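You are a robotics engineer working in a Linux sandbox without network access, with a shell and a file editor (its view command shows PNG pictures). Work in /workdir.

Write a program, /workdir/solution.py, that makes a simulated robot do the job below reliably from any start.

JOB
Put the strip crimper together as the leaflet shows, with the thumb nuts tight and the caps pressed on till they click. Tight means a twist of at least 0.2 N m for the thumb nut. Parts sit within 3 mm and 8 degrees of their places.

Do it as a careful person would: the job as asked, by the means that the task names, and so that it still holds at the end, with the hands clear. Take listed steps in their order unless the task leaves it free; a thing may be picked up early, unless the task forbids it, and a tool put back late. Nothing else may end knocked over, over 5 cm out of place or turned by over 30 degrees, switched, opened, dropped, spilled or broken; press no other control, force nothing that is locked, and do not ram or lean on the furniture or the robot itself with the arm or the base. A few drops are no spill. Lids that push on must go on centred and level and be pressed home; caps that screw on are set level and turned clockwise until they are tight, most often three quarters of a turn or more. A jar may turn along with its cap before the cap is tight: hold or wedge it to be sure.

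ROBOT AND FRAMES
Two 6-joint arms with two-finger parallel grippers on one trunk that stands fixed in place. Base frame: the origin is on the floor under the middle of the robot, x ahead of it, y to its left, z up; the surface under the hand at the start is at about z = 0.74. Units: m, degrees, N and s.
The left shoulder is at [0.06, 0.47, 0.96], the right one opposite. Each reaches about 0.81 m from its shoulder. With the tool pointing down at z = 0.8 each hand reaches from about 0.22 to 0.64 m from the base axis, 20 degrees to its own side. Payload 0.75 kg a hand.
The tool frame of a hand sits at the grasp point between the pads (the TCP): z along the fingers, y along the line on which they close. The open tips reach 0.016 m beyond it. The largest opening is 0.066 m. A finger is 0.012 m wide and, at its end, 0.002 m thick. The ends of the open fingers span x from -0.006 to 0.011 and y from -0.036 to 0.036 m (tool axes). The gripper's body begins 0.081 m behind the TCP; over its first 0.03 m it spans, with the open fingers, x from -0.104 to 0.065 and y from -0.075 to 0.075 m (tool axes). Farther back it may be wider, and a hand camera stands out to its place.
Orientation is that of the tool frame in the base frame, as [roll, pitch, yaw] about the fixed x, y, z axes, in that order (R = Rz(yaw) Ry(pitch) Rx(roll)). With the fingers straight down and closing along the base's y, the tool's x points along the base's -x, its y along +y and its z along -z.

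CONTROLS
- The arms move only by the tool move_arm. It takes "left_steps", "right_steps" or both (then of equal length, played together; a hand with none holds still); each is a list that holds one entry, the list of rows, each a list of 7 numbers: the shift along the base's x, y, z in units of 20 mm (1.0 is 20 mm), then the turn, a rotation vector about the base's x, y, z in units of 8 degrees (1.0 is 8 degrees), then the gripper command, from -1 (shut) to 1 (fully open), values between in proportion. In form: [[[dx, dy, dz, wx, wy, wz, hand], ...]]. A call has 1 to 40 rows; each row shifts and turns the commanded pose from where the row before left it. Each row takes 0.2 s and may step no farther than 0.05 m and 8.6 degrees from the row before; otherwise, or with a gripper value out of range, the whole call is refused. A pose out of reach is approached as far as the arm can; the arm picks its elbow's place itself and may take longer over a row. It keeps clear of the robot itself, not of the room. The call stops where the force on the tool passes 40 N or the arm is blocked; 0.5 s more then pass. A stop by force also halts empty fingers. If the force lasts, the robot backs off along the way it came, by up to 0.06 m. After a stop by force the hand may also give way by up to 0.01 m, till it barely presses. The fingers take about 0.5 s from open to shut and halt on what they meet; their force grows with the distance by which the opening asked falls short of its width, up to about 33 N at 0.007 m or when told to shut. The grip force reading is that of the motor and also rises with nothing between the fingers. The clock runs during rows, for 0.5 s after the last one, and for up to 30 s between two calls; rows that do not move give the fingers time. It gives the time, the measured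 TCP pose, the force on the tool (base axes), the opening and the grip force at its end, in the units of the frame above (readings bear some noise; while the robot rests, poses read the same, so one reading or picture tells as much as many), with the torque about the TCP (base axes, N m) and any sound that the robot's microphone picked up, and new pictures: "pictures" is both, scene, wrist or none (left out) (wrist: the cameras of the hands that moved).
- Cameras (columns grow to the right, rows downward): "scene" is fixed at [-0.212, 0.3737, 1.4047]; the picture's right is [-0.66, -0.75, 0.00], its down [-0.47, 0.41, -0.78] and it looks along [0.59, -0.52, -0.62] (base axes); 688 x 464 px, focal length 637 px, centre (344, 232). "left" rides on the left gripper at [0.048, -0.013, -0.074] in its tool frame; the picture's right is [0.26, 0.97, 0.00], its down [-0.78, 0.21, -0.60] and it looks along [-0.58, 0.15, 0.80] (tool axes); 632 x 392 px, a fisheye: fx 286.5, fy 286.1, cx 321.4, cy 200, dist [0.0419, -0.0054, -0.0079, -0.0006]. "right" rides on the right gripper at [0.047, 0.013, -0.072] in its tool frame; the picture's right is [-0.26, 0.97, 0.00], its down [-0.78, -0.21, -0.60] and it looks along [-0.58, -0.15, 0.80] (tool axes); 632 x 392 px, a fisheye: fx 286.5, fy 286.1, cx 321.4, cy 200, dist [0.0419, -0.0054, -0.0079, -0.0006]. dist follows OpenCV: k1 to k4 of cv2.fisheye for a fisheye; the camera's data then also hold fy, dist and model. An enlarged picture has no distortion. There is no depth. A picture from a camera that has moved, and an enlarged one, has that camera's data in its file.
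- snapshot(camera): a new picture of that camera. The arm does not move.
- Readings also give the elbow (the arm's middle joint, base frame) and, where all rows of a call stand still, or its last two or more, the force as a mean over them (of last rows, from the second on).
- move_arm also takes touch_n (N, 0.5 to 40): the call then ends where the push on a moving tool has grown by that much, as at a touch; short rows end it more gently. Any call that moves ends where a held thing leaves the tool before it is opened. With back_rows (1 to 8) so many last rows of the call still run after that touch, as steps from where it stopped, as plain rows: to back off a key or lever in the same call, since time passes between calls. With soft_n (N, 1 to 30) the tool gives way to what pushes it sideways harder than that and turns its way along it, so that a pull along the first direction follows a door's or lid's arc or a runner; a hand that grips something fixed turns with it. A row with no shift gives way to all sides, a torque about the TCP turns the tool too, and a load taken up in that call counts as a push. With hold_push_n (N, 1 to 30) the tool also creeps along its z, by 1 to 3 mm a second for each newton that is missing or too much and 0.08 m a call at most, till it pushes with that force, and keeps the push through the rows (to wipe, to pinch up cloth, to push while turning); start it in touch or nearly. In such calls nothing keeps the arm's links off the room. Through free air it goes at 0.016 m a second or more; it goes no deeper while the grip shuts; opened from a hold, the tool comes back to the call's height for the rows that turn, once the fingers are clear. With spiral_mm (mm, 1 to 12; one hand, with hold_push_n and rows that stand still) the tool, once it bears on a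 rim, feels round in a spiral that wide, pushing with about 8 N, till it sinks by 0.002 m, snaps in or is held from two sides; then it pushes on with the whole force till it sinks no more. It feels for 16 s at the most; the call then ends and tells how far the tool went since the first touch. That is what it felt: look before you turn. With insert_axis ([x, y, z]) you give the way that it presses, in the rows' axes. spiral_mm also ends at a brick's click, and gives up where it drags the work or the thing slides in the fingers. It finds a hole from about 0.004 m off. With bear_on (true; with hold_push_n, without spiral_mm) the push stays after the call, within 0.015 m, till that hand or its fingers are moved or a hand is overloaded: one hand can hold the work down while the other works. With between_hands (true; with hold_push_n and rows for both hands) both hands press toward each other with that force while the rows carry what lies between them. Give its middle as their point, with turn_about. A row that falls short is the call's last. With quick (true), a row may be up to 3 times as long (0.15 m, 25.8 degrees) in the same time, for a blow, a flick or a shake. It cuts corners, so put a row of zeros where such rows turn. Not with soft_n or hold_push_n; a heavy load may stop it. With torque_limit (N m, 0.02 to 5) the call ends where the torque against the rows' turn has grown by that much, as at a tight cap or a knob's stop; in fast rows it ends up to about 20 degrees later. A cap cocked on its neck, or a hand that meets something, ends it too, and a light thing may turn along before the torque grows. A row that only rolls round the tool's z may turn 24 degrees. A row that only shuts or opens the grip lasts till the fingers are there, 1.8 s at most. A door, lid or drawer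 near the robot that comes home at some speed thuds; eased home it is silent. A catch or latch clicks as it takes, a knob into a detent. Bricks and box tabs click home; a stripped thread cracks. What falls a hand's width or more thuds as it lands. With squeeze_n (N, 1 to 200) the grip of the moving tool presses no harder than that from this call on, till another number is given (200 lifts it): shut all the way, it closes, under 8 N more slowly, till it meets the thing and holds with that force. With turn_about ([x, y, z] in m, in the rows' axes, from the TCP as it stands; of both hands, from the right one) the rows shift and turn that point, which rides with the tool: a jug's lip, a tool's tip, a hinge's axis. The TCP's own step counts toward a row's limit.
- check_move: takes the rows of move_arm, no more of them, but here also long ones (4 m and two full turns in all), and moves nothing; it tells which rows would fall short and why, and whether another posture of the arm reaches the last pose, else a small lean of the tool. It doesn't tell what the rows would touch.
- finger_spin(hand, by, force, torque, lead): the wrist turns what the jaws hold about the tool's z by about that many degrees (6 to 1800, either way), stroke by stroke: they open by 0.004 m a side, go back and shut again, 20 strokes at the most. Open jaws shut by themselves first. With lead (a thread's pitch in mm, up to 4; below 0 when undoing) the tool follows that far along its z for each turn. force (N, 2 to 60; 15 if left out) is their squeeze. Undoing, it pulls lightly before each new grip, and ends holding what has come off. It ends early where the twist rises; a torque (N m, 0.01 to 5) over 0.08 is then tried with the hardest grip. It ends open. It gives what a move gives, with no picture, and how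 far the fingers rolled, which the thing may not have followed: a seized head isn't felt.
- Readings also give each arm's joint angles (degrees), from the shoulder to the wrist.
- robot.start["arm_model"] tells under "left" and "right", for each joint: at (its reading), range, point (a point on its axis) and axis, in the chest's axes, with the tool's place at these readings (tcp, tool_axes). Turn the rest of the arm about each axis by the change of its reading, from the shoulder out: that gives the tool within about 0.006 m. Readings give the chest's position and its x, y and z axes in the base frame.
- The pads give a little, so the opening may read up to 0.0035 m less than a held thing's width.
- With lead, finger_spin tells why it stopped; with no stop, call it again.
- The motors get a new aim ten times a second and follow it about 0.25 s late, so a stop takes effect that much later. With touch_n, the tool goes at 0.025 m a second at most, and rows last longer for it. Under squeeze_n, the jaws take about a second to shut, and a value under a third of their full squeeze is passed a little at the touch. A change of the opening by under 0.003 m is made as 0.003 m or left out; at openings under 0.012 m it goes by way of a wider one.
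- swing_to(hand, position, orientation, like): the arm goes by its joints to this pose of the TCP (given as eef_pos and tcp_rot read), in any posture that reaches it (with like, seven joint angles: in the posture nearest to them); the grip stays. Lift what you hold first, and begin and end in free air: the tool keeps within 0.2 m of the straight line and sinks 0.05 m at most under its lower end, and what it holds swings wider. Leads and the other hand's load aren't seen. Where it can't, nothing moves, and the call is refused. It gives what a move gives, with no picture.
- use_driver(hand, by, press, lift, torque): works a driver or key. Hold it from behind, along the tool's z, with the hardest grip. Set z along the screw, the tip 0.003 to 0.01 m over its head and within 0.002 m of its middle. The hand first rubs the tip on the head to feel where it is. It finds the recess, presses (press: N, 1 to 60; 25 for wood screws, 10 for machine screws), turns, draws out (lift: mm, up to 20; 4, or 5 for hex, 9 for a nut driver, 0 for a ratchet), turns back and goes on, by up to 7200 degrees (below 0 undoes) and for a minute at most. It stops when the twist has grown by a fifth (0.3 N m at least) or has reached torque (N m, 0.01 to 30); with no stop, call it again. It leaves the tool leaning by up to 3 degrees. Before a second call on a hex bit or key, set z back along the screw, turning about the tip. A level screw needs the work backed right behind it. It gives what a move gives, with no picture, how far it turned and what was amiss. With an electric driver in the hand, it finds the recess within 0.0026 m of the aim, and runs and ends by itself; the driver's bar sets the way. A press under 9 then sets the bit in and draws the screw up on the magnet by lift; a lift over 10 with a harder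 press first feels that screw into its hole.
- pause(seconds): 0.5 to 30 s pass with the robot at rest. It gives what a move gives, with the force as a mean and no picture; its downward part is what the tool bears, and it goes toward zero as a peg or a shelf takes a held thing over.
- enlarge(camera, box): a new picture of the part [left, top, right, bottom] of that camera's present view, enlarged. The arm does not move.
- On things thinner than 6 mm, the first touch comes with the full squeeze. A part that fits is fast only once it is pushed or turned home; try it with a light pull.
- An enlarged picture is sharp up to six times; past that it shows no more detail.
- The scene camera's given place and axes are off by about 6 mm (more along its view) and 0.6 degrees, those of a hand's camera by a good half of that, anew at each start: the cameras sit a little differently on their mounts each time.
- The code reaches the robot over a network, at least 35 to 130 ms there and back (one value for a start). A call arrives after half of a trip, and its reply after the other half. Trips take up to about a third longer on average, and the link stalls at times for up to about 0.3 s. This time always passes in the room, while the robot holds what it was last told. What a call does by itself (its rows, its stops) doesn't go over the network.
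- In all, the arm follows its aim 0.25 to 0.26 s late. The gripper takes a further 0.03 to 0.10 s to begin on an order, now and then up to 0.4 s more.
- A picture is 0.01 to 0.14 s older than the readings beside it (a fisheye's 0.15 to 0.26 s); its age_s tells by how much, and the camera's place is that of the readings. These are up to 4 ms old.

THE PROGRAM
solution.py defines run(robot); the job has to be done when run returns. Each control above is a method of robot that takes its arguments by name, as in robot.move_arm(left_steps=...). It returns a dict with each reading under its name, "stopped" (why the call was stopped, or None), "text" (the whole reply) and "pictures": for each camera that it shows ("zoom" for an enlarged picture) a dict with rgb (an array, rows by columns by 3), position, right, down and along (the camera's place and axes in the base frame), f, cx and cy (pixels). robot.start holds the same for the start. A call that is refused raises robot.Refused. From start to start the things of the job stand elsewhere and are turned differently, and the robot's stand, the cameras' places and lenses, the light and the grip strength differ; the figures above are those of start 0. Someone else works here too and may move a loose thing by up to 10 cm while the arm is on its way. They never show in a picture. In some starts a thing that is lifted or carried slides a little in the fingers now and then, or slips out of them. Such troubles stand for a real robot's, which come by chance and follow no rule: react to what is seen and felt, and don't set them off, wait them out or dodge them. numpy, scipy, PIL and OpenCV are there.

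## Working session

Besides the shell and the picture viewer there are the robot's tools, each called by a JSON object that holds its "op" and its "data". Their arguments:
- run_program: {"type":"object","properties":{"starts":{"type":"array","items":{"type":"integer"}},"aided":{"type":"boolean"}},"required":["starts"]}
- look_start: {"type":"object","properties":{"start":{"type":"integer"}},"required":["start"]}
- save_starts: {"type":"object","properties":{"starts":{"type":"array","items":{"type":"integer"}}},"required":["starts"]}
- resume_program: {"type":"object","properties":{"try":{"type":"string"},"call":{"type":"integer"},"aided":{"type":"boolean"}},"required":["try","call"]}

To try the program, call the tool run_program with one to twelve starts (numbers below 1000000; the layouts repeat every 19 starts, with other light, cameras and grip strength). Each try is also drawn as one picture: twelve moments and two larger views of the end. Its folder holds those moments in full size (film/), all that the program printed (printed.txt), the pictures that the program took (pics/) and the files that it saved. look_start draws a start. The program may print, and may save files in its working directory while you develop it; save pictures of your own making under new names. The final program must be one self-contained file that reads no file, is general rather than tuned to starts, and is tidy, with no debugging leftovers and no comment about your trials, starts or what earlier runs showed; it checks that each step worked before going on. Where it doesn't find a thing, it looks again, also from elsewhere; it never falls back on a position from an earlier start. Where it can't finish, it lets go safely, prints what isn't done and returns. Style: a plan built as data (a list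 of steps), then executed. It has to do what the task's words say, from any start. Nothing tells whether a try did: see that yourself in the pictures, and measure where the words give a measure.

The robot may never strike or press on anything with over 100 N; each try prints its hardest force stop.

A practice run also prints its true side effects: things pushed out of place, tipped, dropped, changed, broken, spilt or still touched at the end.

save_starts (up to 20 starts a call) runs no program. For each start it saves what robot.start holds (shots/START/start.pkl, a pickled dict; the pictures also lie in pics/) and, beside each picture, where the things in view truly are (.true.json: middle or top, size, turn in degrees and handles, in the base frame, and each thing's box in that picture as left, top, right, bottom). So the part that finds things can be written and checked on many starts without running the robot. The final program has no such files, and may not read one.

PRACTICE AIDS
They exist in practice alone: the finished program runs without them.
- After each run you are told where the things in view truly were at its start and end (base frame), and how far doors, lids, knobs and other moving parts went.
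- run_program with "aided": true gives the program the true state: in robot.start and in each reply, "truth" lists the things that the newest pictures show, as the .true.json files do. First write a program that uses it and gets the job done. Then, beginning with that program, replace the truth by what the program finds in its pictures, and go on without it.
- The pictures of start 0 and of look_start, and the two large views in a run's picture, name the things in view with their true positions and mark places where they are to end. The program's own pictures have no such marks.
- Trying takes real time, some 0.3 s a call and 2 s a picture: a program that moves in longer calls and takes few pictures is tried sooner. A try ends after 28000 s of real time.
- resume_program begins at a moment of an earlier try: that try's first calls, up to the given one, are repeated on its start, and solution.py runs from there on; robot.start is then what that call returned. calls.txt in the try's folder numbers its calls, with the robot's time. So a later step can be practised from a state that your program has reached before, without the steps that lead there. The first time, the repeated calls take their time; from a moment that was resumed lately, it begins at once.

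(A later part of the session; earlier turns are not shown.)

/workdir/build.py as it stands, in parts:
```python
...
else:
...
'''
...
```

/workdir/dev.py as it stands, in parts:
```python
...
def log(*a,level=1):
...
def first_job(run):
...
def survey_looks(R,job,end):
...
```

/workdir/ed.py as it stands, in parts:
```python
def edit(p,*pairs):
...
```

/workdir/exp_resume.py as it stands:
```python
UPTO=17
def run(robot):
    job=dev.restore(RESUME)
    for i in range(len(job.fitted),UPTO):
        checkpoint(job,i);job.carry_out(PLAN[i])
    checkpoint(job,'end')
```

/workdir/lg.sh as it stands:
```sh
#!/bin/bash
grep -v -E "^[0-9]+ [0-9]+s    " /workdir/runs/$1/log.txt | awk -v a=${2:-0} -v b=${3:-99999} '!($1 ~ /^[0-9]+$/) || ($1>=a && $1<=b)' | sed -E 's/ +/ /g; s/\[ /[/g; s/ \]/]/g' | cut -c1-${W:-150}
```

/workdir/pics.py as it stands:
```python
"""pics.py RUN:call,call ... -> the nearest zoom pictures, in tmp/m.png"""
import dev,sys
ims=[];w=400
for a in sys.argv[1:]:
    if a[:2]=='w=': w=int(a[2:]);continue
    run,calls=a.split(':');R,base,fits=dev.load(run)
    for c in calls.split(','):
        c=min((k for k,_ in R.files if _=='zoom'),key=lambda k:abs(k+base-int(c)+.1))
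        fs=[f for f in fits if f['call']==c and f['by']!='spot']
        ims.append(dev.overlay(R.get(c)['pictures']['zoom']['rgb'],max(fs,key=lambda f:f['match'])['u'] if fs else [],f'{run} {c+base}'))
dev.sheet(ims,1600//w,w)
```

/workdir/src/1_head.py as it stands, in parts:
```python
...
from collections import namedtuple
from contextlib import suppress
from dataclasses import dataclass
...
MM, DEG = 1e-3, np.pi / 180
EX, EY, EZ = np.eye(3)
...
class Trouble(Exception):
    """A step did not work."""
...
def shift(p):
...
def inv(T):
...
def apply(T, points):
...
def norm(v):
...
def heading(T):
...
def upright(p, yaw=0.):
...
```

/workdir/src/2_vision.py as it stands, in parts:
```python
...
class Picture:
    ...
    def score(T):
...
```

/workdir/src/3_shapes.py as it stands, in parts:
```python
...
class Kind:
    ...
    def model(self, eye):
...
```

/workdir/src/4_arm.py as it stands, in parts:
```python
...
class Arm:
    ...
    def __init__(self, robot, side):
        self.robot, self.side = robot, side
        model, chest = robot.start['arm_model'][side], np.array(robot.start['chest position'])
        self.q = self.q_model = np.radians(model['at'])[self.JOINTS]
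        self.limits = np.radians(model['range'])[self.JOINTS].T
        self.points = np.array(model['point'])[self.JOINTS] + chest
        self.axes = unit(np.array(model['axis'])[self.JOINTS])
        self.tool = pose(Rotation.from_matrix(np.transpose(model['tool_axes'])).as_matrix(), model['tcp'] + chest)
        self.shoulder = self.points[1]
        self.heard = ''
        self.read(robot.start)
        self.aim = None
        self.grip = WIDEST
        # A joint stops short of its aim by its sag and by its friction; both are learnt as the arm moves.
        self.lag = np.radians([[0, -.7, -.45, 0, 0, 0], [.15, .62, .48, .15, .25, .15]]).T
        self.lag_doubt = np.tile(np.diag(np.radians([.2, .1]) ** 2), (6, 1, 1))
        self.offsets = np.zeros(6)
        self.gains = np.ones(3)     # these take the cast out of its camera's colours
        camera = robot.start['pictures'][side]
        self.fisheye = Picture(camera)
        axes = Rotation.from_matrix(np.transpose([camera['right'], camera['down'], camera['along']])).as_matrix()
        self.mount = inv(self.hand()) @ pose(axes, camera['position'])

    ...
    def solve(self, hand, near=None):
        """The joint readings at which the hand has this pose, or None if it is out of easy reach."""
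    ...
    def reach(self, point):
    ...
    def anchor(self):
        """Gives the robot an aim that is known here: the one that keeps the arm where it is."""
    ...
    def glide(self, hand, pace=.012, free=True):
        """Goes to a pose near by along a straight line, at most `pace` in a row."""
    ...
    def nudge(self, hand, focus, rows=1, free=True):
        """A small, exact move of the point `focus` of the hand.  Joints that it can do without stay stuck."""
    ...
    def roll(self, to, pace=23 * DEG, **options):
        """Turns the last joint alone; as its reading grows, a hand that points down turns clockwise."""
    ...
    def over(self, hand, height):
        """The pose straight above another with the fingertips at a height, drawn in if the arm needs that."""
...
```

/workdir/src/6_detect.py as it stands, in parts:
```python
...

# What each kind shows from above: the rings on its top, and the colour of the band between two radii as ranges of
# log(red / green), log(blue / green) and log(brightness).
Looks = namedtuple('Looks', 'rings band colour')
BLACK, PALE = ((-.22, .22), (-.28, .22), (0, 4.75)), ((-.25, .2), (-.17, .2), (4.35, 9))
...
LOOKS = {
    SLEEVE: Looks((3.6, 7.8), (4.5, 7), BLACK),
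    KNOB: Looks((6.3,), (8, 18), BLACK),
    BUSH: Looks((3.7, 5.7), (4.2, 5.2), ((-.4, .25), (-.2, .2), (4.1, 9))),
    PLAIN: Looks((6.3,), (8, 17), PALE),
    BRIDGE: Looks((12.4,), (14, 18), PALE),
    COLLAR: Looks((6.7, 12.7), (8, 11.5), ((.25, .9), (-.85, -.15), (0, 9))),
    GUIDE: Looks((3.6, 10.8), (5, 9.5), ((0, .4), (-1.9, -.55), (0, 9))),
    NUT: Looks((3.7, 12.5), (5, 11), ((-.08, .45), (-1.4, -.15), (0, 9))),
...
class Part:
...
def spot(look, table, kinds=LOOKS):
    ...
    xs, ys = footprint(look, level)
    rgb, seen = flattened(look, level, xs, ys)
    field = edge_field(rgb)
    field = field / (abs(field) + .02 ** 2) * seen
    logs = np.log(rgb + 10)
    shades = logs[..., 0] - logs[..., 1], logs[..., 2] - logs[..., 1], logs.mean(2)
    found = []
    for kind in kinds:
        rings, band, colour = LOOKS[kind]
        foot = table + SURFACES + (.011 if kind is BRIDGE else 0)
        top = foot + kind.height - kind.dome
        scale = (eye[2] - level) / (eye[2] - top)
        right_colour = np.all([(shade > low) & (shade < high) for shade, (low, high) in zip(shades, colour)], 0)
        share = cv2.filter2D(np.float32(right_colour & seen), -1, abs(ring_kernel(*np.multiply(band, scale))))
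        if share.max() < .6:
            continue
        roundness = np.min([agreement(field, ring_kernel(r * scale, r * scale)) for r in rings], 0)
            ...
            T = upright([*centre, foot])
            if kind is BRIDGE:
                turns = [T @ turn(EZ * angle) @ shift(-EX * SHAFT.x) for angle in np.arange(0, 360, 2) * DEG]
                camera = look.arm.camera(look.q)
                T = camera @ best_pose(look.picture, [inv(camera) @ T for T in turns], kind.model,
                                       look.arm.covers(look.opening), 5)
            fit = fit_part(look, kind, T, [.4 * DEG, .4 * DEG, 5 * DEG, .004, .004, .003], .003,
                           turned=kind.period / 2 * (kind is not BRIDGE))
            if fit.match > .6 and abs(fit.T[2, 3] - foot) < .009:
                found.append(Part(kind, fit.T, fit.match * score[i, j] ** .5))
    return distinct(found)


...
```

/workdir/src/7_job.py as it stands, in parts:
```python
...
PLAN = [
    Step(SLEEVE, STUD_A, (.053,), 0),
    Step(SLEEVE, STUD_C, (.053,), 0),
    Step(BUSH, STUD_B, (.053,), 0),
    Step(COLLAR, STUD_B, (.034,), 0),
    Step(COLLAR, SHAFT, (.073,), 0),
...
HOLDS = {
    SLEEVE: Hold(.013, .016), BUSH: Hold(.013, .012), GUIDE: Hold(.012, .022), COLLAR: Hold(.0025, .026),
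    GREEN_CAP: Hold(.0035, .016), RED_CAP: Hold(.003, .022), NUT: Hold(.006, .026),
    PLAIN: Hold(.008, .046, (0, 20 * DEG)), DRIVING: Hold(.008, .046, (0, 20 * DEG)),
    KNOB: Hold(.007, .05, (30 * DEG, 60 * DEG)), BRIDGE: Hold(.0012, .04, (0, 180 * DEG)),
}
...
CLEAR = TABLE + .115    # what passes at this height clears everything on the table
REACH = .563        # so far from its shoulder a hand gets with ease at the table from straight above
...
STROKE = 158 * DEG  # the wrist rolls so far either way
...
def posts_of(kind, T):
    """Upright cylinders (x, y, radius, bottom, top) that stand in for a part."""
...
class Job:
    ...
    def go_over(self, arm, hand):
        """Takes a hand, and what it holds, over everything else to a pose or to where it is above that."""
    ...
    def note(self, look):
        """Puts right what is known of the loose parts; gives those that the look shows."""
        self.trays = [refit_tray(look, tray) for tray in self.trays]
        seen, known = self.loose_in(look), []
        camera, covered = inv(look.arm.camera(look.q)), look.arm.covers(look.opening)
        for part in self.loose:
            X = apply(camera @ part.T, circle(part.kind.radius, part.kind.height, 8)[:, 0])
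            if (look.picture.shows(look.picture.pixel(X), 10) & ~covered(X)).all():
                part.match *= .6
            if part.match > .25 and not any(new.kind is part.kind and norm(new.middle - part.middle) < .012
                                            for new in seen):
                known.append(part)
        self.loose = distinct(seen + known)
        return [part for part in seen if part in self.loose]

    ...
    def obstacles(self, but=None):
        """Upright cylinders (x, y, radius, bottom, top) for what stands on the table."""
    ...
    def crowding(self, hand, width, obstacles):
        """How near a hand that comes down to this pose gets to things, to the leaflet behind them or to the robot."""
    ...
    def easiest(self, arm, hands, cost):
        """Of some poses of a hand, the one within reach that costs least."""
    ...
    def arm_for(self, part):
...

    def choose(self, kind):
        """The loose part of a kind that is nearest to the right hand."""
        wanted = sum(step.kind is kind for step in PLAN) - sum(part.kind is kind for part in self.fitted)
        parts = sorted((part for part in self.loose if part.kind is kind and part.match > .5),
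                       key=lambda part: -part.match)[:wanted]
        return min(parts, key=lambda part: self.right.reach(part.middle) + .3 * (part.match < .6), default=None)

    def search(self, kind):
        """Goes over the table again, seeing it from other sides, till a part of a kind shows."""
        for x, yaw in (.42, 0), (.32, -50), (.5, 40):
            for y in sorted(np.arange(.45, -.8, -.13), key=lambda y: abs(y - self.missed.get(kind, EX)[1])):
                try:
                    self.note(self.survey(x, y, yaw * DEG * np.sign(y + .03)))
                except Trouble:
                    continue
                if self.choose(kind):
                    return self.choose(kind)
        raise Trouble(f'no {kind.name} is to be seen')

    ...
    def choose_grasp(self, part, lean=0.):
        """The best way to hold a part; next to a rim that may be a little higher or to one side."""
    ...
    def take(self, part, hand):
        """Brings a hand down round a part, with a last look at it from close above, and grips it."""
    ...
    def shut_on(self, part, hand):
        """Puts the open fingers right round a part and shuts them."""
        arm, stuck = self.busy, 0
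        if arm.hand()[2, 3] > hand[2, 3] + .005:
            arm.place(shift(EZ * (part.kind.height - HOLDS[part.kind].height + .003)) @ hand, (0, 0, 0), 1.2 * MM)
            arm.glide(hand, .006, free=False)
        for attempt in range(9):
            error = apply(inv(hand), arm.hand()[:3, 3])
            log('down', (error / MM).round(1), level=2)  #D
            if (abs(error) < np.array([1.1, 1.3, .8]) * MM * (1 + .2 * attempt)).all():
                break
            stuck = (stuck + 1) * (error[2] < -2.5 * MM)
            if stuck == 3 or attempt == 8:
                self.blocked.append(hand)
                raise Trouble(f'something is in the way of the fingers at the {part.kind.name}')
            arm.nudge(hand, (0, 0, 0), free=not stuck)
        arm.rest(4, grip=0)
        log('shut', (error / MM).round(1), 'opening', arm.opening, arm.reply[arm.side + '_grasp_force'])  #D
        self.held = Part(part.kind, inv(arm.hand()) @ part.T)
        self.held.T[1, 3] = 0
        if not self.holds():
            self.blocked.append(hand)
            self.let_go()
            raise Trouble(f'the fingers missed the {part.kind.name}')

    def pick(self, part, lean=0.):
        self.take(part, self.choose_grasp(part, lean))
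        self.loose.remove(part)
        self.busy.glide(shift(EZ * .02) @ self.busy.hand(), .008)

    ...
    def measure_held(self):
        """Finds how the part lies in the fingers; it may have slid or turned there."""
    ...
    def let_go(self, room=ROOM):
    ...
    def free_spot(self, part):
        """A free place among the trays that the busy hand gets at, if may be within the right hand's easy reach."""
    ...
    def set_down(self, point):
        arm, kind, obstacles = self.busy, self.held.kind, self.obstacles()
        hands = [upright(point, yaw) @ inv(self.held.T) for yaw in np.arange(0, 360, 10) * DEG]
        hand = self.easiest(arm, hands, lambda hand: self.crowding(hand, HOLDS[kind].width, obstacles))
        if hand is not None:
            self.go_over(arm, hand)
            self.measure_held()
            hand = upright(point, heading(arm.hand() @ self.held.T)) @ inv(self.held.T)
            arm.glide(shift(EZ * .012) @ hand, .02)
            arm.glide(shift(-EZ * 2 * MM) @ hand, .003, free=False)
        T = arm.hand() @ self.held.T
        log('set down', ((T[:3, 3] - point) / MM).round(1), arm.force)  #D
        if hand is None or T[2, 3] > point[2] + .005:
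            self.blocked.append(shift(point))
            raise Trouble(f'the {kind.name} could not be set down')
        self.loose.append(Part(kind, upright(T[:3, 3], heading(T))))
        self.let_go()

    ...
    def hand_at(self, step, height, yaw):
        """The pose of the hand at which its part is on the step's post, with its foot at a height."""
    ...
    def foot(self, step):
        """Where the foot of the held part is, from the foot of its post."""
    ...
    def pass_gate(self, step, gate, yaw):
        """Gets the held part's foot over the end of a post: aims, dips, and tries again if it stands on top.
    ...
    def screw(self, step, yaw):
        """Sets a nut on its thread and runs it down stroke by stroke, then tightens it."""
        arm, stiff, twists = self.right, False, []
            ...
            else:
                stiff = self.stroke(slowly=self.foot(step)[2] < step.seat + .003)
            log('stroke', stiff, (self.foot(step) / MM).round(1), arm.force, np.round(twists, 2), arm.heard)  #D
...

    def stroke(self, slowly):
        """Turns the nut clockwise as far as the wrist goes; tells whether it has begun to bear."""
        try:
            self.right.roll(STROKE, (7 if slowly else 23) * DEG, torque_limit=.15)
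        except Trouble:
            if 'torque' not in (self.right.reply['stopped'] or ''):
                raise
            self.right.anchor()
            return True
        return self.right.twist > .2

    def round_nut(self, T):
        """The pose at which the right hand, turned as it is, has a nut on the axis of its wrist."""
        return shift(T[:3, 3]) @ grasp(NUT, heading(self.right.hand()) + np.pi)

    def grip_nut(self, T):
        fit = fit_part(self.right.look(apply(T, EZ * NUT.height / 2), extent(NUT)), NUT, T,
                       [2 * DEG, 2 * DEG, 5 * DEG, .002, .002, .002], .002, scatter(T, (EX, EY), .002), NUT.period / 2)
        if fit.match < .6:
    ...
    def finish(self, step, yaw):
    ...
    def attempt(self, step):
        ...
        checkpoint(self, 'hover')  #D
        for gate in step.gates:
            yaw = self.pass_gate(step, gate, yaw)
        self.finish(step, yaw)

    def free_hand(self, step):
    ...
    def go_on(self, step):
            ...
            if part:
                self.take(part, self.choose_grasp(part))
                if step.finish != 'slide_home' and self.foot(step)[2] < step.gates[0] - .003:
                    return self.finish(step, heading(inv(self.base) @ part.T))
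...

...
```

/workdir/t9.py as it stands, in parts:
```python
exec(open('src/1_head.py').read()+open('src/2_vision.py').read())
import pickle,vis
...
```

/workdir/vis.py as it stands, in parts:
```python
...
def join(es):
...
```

```bash
cd /workdir && W=150 ./lg.sh 023_start211 828 850 | head; sed -n '/^12[5-9] /,/TROUBLE/p' runs/023_start218/log.txt | grep -v follow | cut -c1-120 | tail -16;  grep -B28 "something is in the way" runs/023_start219/log.txt | cut -c1-150; python3 pics.py 023_start211:836 023_start218:130 023_start219:915 023_start211:1173 
```

```text
831 1110s shut [-1.2 0.1 0.4] opening 0.0249 25.2
835 1114s held 1 181 moved [0.1 -0.1 0.2 0.2 0.3 1.4] at [-2.21 -0.05 5.13] axis [0.6 -0.1]
836 1114s base 0.28 99 [0. 0.02 -0.23 -0.71 -0.05 0.49]
836 1114s TROUBLE the base is not where it was
840 1119s base 0.91 126 [-0.01 -0. 1.53 -2.04 -2.03 0.24]
840 1119s base 0.95 110 [0.03 -0.06 1.53 -2.01 -2.02 0.49]
840 1119s spot [0.338 -0.228 0.74] 0.6
842 1122s held 1 181 moved [-0.1 0. 0. -0. -0. -0.] at [-2.2 -0.05 5.17] axis [0.5 -0.1]
844 1126s set down [-0.6 0.7 -0.9] [-0.4 -0.7 13.7]
849 1132s base 0.94 168 [-0.02 -0. -0.1 0.27 -0.04 -0.45]
125 185s    place [-0.06  0.1   0.04]
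127 188s  gate 0.053 from [ 0.  -0.1  1.5] dip [-0.4 -0.1 -0.7] push [ 2.1  0.2 -3.2] to [ 2.1  0.2 -3.2] [6.2 3.  2. ]
128 191s  seat [ 1.04  0.37 -0.07] [1.3 0.6 4.4]
133 196s  check 0.86 [-0.1 -0.2 -0.  -0.8 -0.8 -0.2]
133 196s  === step 2 steel bush
133 196s  far 0.519
136 200s  spot [ 0.45  -0.089  0.74 ] 0.2
136 200s  grasp steel bush right yaw 45 lean 26 cost 0.0
139 204s  close 1 [ 0.6 -1.   0.7]
140 206s    place [ 0.4  -0.63  0.59]
141 208s    down [-1.8 -1.1 -3.9]
142 209s    down [-3.5 -1.  -3.5]
143 210s    down [-2.6 -0.9 -2.6]
143 210s  TROUBLE something is in the way of the fingers at the steel bush
904 1235s    down [ 0.8 -0.3 -0.7]
905 1236s    follow 4 err [-0.03  0.1  -0.26 -0.06  0.29 -0.02] way [0 0 0 0 0 0] F [-15.6 -10.8   0.4]
905 1236s  shut [ 0.8 -0.3 -0.7] opening 0.0245 33.4
906 1245s  stroke False [-0.7 -0.4 42.8] [-15.7 -10.6  -1.7] [] 
907 1246s    follow 1 err [ 0.01  0.09 -0.17 -0.04  0.17 -0.07] way [0 0 0 0 0 0] F [-16.5 -11.9  -1.3]
908 1248s    follow 3 err [-0.02  0.   -0.18 -0.    0.18 -0.02] way [0 0 0 0 0 0] F [-2.7 -1.3 -2. ]
911 1254s    follow 1 err [-0.04  0.75 -1.45  0.1   0.67 -0.25] way [ 0 -1  1 -1  1  0] F [14.9  9.5 -4.6]
911 1254s    place [2.32 1.65 0.02]
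912 1254s    follow 1 err [-0.01 -0.03 -0.64  0.09  0.64  0.08] way [0 0 0 0 1 1] F [-5.2 -3.4 -1. ]
912 1254s    place [0.54 0.72 3.52]
913 1256s    follow 1 err [ 0.   -0.03  0.07  0.09 -0.11 -0.02] way [ 0 -1  1 -1 -1  0] F [18.  12.7 -3.7]
913 1256s    place [-0.18  0.27 -0.08]
914 1257s    follow 2 err [-0.04 -0.72  0.79  0.14 -0.54  0.01] way [ 1  1  1 -1 -1  0] F [1.7 0.6 2.9]
914 1257s    down [-0.2 -0.1 -3.1]
915 1258s    follow 1 err [ 0.02 -0.25  0.15 -0.1  -0.02  0.05] way [ 0  1  0 -1 -1  0] F [-3.5 -3.4  2.3]
915 1258s    down [ 0.   0.2 -1.7]
916 1259s    follow 1 err [-0.02 -0.04 -0.13  0.3  -0.11 -0.11] way [ 0  1  0  1 -1  0] F [0.4 0.2 2.5]
916 1259s    down [ 0.7 -1.3 -1.1]
917 1260s    follow 4 err [-0.1  -0.03  0.08 -0.1  -0.01  0.03] way [0 0 0 0 0 0] F [ 5.7  3.7 -0.3]
917 1260s  shut [ 0.7 -1.3 -1.1] opening 0.0245 33.2
918 1269s  stroke False [-0.7 -0.2 41.9] [-1.4  0.   0.1] [] 
919 1270s    follow 1 err [ 0.01  0.01 -0.03  0.    0.01  0.01] way [0 0 0 0 0 0] F [-9.  -5.3  0.4]
920 1272s    follow 3 err [-0.   -0.02 -0.81 -0.02  0.61  0.01] way [0 0 0 0 0 0] F [-7.  -5.3 -0.3]
922 1276s    down [ 3.2 -1.  -4.4]
923 1277s    follow 1 err [ 0.01 -0.24 -0.1  -0.06 -0.36  0.  ] way [0 1 0 1 1 0] F [-4.4 -2.3  2.2]
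923 1277s    down [ 2.3 -0.8 -2.9]
924 1278s    follow 1 err [-0.   -0.31  0.08 -0.04 -0.51 -0.  ] way [0 1 0 1 1 0] F [-3.6 -2.2  2.5]
924 1278s    down [ 2.2 -0.8 -2.7]
924 1278s  TROUBLE something is in the way of the fingers at the thumb nut
```

View /workdir/tmp/m.png

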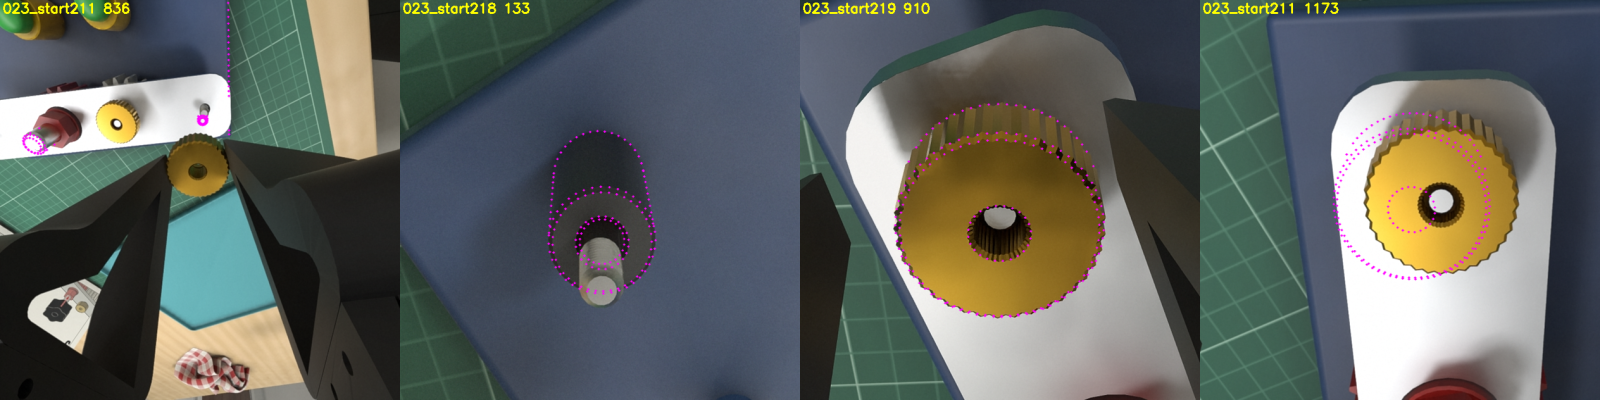

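```bash
cd /workdir && for r in runs/01[5-9]_* runs/023_*; do [ -f $r/log.txt ] && awk -v r=$r '/ grasp /{g=$4" "$5" "$6" lean "$(NF-2)} /left the tool|slipped out/{print r,$1,g,$10,$11,$12}' $r/log.txt; done; for r in runs/019_* runs/023_*; do awk -v r=$r '/ held /{ if (match($0,/moved \[[^]]*\]/)) {s=substr($0,RSTART+7,RLENGTH-8); n=split(s,a," "); if (a[6]>3.5||a[6]<-3.5||a[1]>3||a[1]<-3||a[2]>3||a[2]<-3) print r,$1,$4,s}}' $r/log.txt; done | tr -s ' ' | head -40
```

```text
runs/017_start16 548 thumb nut right lean 0 in row 5
runs/017_start8 463 bridge plate right lean 0 in row 4
runs/017_start8 601 thumb nut right lean 28 in row 4
runs/017_start8 701 thumb nut right lean 0 in row 5
runs/019_start192 76  in row 2
runs/019_start204 576 bridge plate right lean 0 in row 3
runs/019_start207 497 green cap right lean 0 of the fingers
runs/023_start213 878 thumb nut left lean 0 in row 5
runs/023_start218 534 bridge plate right lean 0 in row 5
runs/023_start225 552 thumb nut right lean 0 in row 12
runs/023_start226 623 thumb nut right lean 0 in row 37
runs/019_start194 236 0.98 -1.1 -4.4 0. 0.3 0.1 0.4
runs/019_start201 313 0.97 0.4 -0.1 -0.1 -0.4 0.7 -4. 
runs/023_start213 117 0.97 0.2 -0.3 0. 1.1 2.2 3.9
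runs/023_start217 961 1 0.8 0.9 -0.3 1.1 2.2 4.1
runs/023_start218 1125 0.97 8.3 0.3 0.2 -0.1 1.8 0.6
runs/023_start218 1133 0.98 5.1 -0.1 0. 0. 1. 0.6
```

```bash
cd /workdir && python3 - <<'EOF'
from ed import edit
edit('src/1_head.py',("from contextlib import suppress","from contextlib import contextmanager, suppress"))
edit('src/4_arm.py',
("""        self.limits = np.radians(model['range'])[self.JOINTS].T
""","""        self.limits = np.radians(model['range'])[self.JOINTS].T
        self.limits[0, 4] = 8 * DEG     # a straight wrist would have to spin to follow a line
"""))
edit('src/6_detect.py',
("""# What each kind shows from above: the rings on its top, and the colour of the band between two radii as ranges of
# log(red / green), log(blue / green) and log(brightness).
Looks = namedtuple('Looks', 'rings band colour')""",
"""# What each kind shows from above: the rings on its top, the colour of the band between two radii as ranges of
# log(red / green), log(blue / green) and log(brightness), and the share of its edges that can be told from afar.
Looks = namedtuple('Looks', 'rings band colour distinct', defaults=(1.,))"""),
("SLEEVE: Looks((3.6, 7.8), (4.5, 7), BLACK),","SLEEVE: Looks((3.6, 7.8), (4.5, 7), BLACK, .9),"),
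("((.25, .9), (-.85, -.15), (0, 9))),","((.25, .9), (-.85, -.15), (0, 9)), .85),"),
("((0, .4), (-1.9, -.55), (0, 9))),","((0, .4), (-1.9, -.55), (0, 9)), .8),"),
("rings, band, colour = LOOKS[kind]","rings, band, colour, plain = LOOKS[kind]"),
("""            if fit.match > .6 and abs(fit.T[2, 3] - foot) < .009:
                found.append(Part(kind, fit.T, fit.match * score[i, j] ** .5))""",
"""            match = min(fit.match / plain, 1)
            if match > .6 and abs(fit.T[2, 3] - foot) < .009:
                found.append(Part(kind, fit.T, match * score[i, j] ** .5))"""),
("'rings band colour distinct'","'rings band colour plain'"))
edit('src/7_job.py',
("""        for part in self.loose:
            found += posts_of(part.kind, part.T) if part is not but else []
        return np.array(found)
""","""        for part in (part for kind in LOOKS for part in self.stock(kind) if part is not but):
            found += posts_of(part.kind, part.T)
        return np.array(found)

    @contextmanager
    def trying(self, hand):
        \"\"\"Remembers the pose of a hand if something goes wrong there, so that another is tried next.\"\"\"
        try:
            yield
        except (Trouble, self.robot.Refused):
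            self.blocked.append(hand)
            raise
"""),
(("    def choose(self, kind):","    def search(self, kind):"),
'''    def stock(self, kind):
        """The surest sightings of a kind, as many as are still to be fitted."""
        wanted = sum(step.kind is kind for step in PLAN) - sum(part.kind is kind for part in self.fitted)
        return sorted((part for part in self.loose if part.kind is kind), key=lambda part: -part.match)[:wanted]

    def choose(self, kind):
        """The loose part of a kind that is nearest to the right hand."""
        return min((part for part in self.stock(kind) if part.match > .5),
                   key=lambda part: self.right.reach(part.middle) + .3 * (part.match < .6), default=None)

'''),
("""        for attempt in range(9):
            error = apply(inv(hand), arm.hand()[:3, 3])
""","""        error = -EZ
        for attempt in range(9):
            before, error = error, apply(inv(hand), arm.hand()[:3, 3])
"""),
("""            stuck = (stuck + 1) * (error[2] < -2.5 * MM)
            if stuck == 3 or attempt == 8:
                self.blocked.append(hand)
""","""            stuck += error[2] < min(-2.5 * MM, before[2] + .6 * MM)
            if stuck == 3 or attempt == 8:
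"""),
("arm.nudge(hand, (0, 0, 0), free=not stuck)","arm.nudge(hand, (0, 0, 0), free=error[2] > -2.5 * MM)"),
("""            self.blocked.append(hand)
            self.let_go()
""","""            self.let_go()
"""),
("""        self.take(part, self.choose_grasp(part, lean))
        self.loose.remove(part)
""","""        hand = self.choose_grasp(part, lean)
        with self.trying(hand):
            self.take(part, hand)
        self.loose.remove(part)
"""),
(("        if hand is not None:\n            self.go_over(arm, hand)","        self.loose.append(Part(kind, upright(T[:3, 3], heading(T))))"),
'''        with self.trying(shift(point)):
            if hand is None:
                raise Trouble(f'no way to set the {kind.name} down')
            self.go_over(arm, hand)
            self.measure_held()
            hand = upright(point, heading(arm.hand() @ self.held.T)) @ inv(self.held.T)
            arm.glide(shift(EZ * .012) @ hand, .02)
            arm.glide(shift(-EZ * 2 * MM) @ hand, .003, free=False)
            T = arm.hand() @ self.held.T
            log('set down', ((T[:3, 3] - point) / MM).round(1), arm.force)  #D
            if T[2, 3] > point[2] + .005:
                raise Trouble(f'something is in the way of the {kind.name}')
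'''),
(("    def stroke(self, slowly):","    def round_nut(self, T):"),
'''    def stroke(self, slowly):
        """Turns the nut clockwise as far as the wrist goes; tells whether it has begun to bear."""
        arm = self.right
        for angle in np.arange(STROKE, arm.q[5], -16 * DEG)[::-1] if slowly else [STROKE]:
            before = arm.hand()[:2, 3]
            try:
                arm.roll(angle, (9 if slowly else 23) * DEG, torque_limit=.15)
            except Trouble:
                if 'torque' not in (arm.reply['stopped'] or ''):
                    raise
                arm.anchor()
                return True
            log('roll', round((arm.q[5] - angle) / DEG, 1), arm.twist, round(norm(arm.hand()[:2, 3] - before) / MM, 1), level=2)  #D
            if arm.twist > .2 or slowly and norm(arm.hand()[:2, 3] - before) > 1.7 * MM:
                return True
        return False

'''),
("stiff = self.stroke(slowly=self.foot(step)[2] < step.seat + .003)","stiff = self.stroke(slowly=self.foot(step)[2] < step.seat + .002)"),
("""        for gate in step.gates:
            yaw = self.pass_gate(step, gate, yaw)
        self.finish(step, yaw)
""","""        with self.trying(self.hand_at(step, step.seat, yaw)):
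            for gate in step.gates:
                yaw = self.pass_gate(step, gate, yaw)
            self.finish(step, yaw)
"""),
("""                self.take(part, self.choose_grasp(part))
""","""                hand = self.choose_grasp(part)
                with self.trying(hand):
                    self.take(part, hand)
"""))
EOF
python3 lint.py; cat > tmp/chk12.py <<'EOF'
import sys;sys.path.insert(0,'/workdir')
import dev,numpy as np,time
dev.ECHO=0
for n,run in enumerate(dev.RUNS):
    R,job,end,fits=dev.first_job(run);G=dev.G;DEG=G['DEG'];globals().update({k:G[k] for k in 'inv upright HOLDS CLEAR REACH Part Trouble'.split()})
    for a in job.arms: a.limits[0,4]=8*DEG
    looks=dev.survey_looks(R,job,end)[:12]
    job.trays=G['find_trays'](looks,G['TABLE']);job.blocked=[];job.missed={};out=[]
    for step in G['PLAN']:
        part=job.choose(step.kind)
        if part is None: out.append('!!no '+step.kind.name);continue
        arm=job.busy=job.arm_for(part)
        try:
            if not(arm is job.right and arm.reach(part.middle)<REACH):
                pt=job.free_spot(part);lean=G['lean_for'](max(arm.reach(part.middle),arm.reach(pt)))
                hand=job.choose_grasp(part,lean);c0=job.crowding(hand,HOLDS[part.kind].width,job.obstacles(but=part));job.loose.remove(part)
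                held=inv(hand)@part.T;ob=job.obstacles()
                h2=job.easiest(arm,[upright(pt,y)@inv(held) for y in np.arange(0,360,10)*DEG],lambda h:job.crowding(h,HOLDS[part.kind].width,ob))
                if h2 is None: out.append('!!no set down '+part.kind.name)
                else:
                    qs=[arm.solve(h) for h in(hand,arm.over(hand,CLEAR),h2,arm.over(h2,CLEAR))];c=job.crowding(h2,HOLDS[part.kind].width,ob)
                    if any(q is None for q in qs): out.append('!!over '+part.kind.name)
                    elif c>1 or c0>2 or max(abs(q[3]) for q in qs)>25*DEG: out.append(f'{part.kind.name[:7]} {arm.side[0]} lean{lean/DEG:.0f} c{c0:.1f},{c:.1f} q3 {[round(q[3]/DEG) for q in qs]} q4 {[round(q[4]/DEG) for q in qs]}')
            else:
                hand=job.choose_grasp(part);c0=job.crowding(hand,HOLDS[part.kind].width,job.obstacles(but=part));job.loose.remove(part)
                if c0>2: out.append(f'{part.kind.name[:7]} c{c0:.1f}')
        except Trouble as e: out.append('!!'+str(e))
        job.fitted.append(Part(step.kind,upright([step.post.x,step.post.y,step.seat])))
    print(n,'; '.join(out))
EOF
python3 tmp/chk12.py
```

```text
0 thumb n r lean34 c2.8,0.0 q3 [-26, -19, -52, -31] q4 [34, 45, 21, 31]; !!no thumb nut
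1 thumb n l lean5 c7.0,0.0 q3 [-3, -2, 4, 3] q4 [62, 76, 62, 76]
2 steel b l lean34 c0.0,0.0 q3 [15, 11, 40, 26] q4 [30, 42, 25, 35]
3 steel b r lean33 c0.0,0.0 q3 [1, -1, 39, 30] q4 [29, 41, 41, 51]; thumb n l lean12 c5.2,0.0 q3 [8, 7, 3, 2] q4 [60, 74, 43, 58]
4 bridge  c4.4; knob c5.9
5 thumb n l lean5 c6.6,0.0 q3 [7, 6, 6, 5] q4 [62, 76, 62, 75]
6 thumb n l lean23 c12.1,0.0 q3 [-17, -15, 21, 12] q4 [47, 60, 22, 38]; red cap c3.2
7 bridge  c4.4
8 thumb n r lean30 c2.7,0.0 q3 [-25, -20, 42, 28] q4 [42, 53, 23, 35]
9 thumb n l lean39 c4.5,0.0 q3 [-36, -26, 59, 38] q4 [28, 39, 22, 30]
10 steel b r lean28 c0.0,0.0 q3 [2, 1, -49, -32] q4 [34, 46, 26, 38]; green c r lean8 c10.8,0.0 q3 [-7, -6, 3, 3] q4 [65, 79, 51, 66]
11 thumb n l lean16 c3.8,0.0 q3 [-16, -14, 5, 3] q4 [54, 67, 43, 57]
12 steel b r lean29 c0.0,0.0 q3 [9, 7, -33, -21] q4 [31, 43, 21, 33]
13 thumb n l lean24 c5.0,0.0 q3 [-15, -12, 22, 17] q4 [46, 58, 27, 41]
14 thumb n l lean29 c7.3,0.0 q3 [-25, -21, 20, 12] q4 [36, 48, 21, 35]
15 steel b r lean31 c0.0,0.0 q3 [8, 6, 39, 35] q4 [32, 44, 58, 68]; thumb n l lean33 c3.2,0.0 q3 [-29, -23, 25, 17] q4 [37, 48, 20, 33]
16 thumb n r lean30 c0.0,0.0 q3 [-4, -2, 34, 20] q4 [32, 45, 21, 34]; red cap c2.9
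17 steel b r lean32 c0.0,0.0 q3 [3, 1, 43, 26] q4 [27, 39, 21, 32]; thumb n l lean22 c3.6,0.0 q3 [-18, -16, 13, 10] q4 [50, 63, 36, 49]
18 steel b r lean27 c0.0,0.0 q3 [9, 7, 29, 19] q4 [34, 46, 24, 36]
```

```bash
cd /workdir && python3 lint.py; python3 build.py && wc -l solution.py src/*.py && ls runs | tail -30
```

```text
  1740 solution.py
    95 src/1_head.py
   163 src/2_vision.py
   185 src/3_shapes.py
   251 src/4_arm.py
    98 src/5_calib.py
   150 src/6_detect.py
   789 src/7_job.py
  3471 total
017_start3
017_start5
017_start7
017_start8
018_start5
019_start191
019_start192
019_start194
019_start196
019_start199
019_start200
019_start201
019_start202
019_start203
019_start204
019_start207
019_start208
020_start5
023_start209
023_start210
023_start211
023_start213
023_start215
023_start217
023_start218
023_start219
023_start221
023_start225
023_start226
023_start307
```

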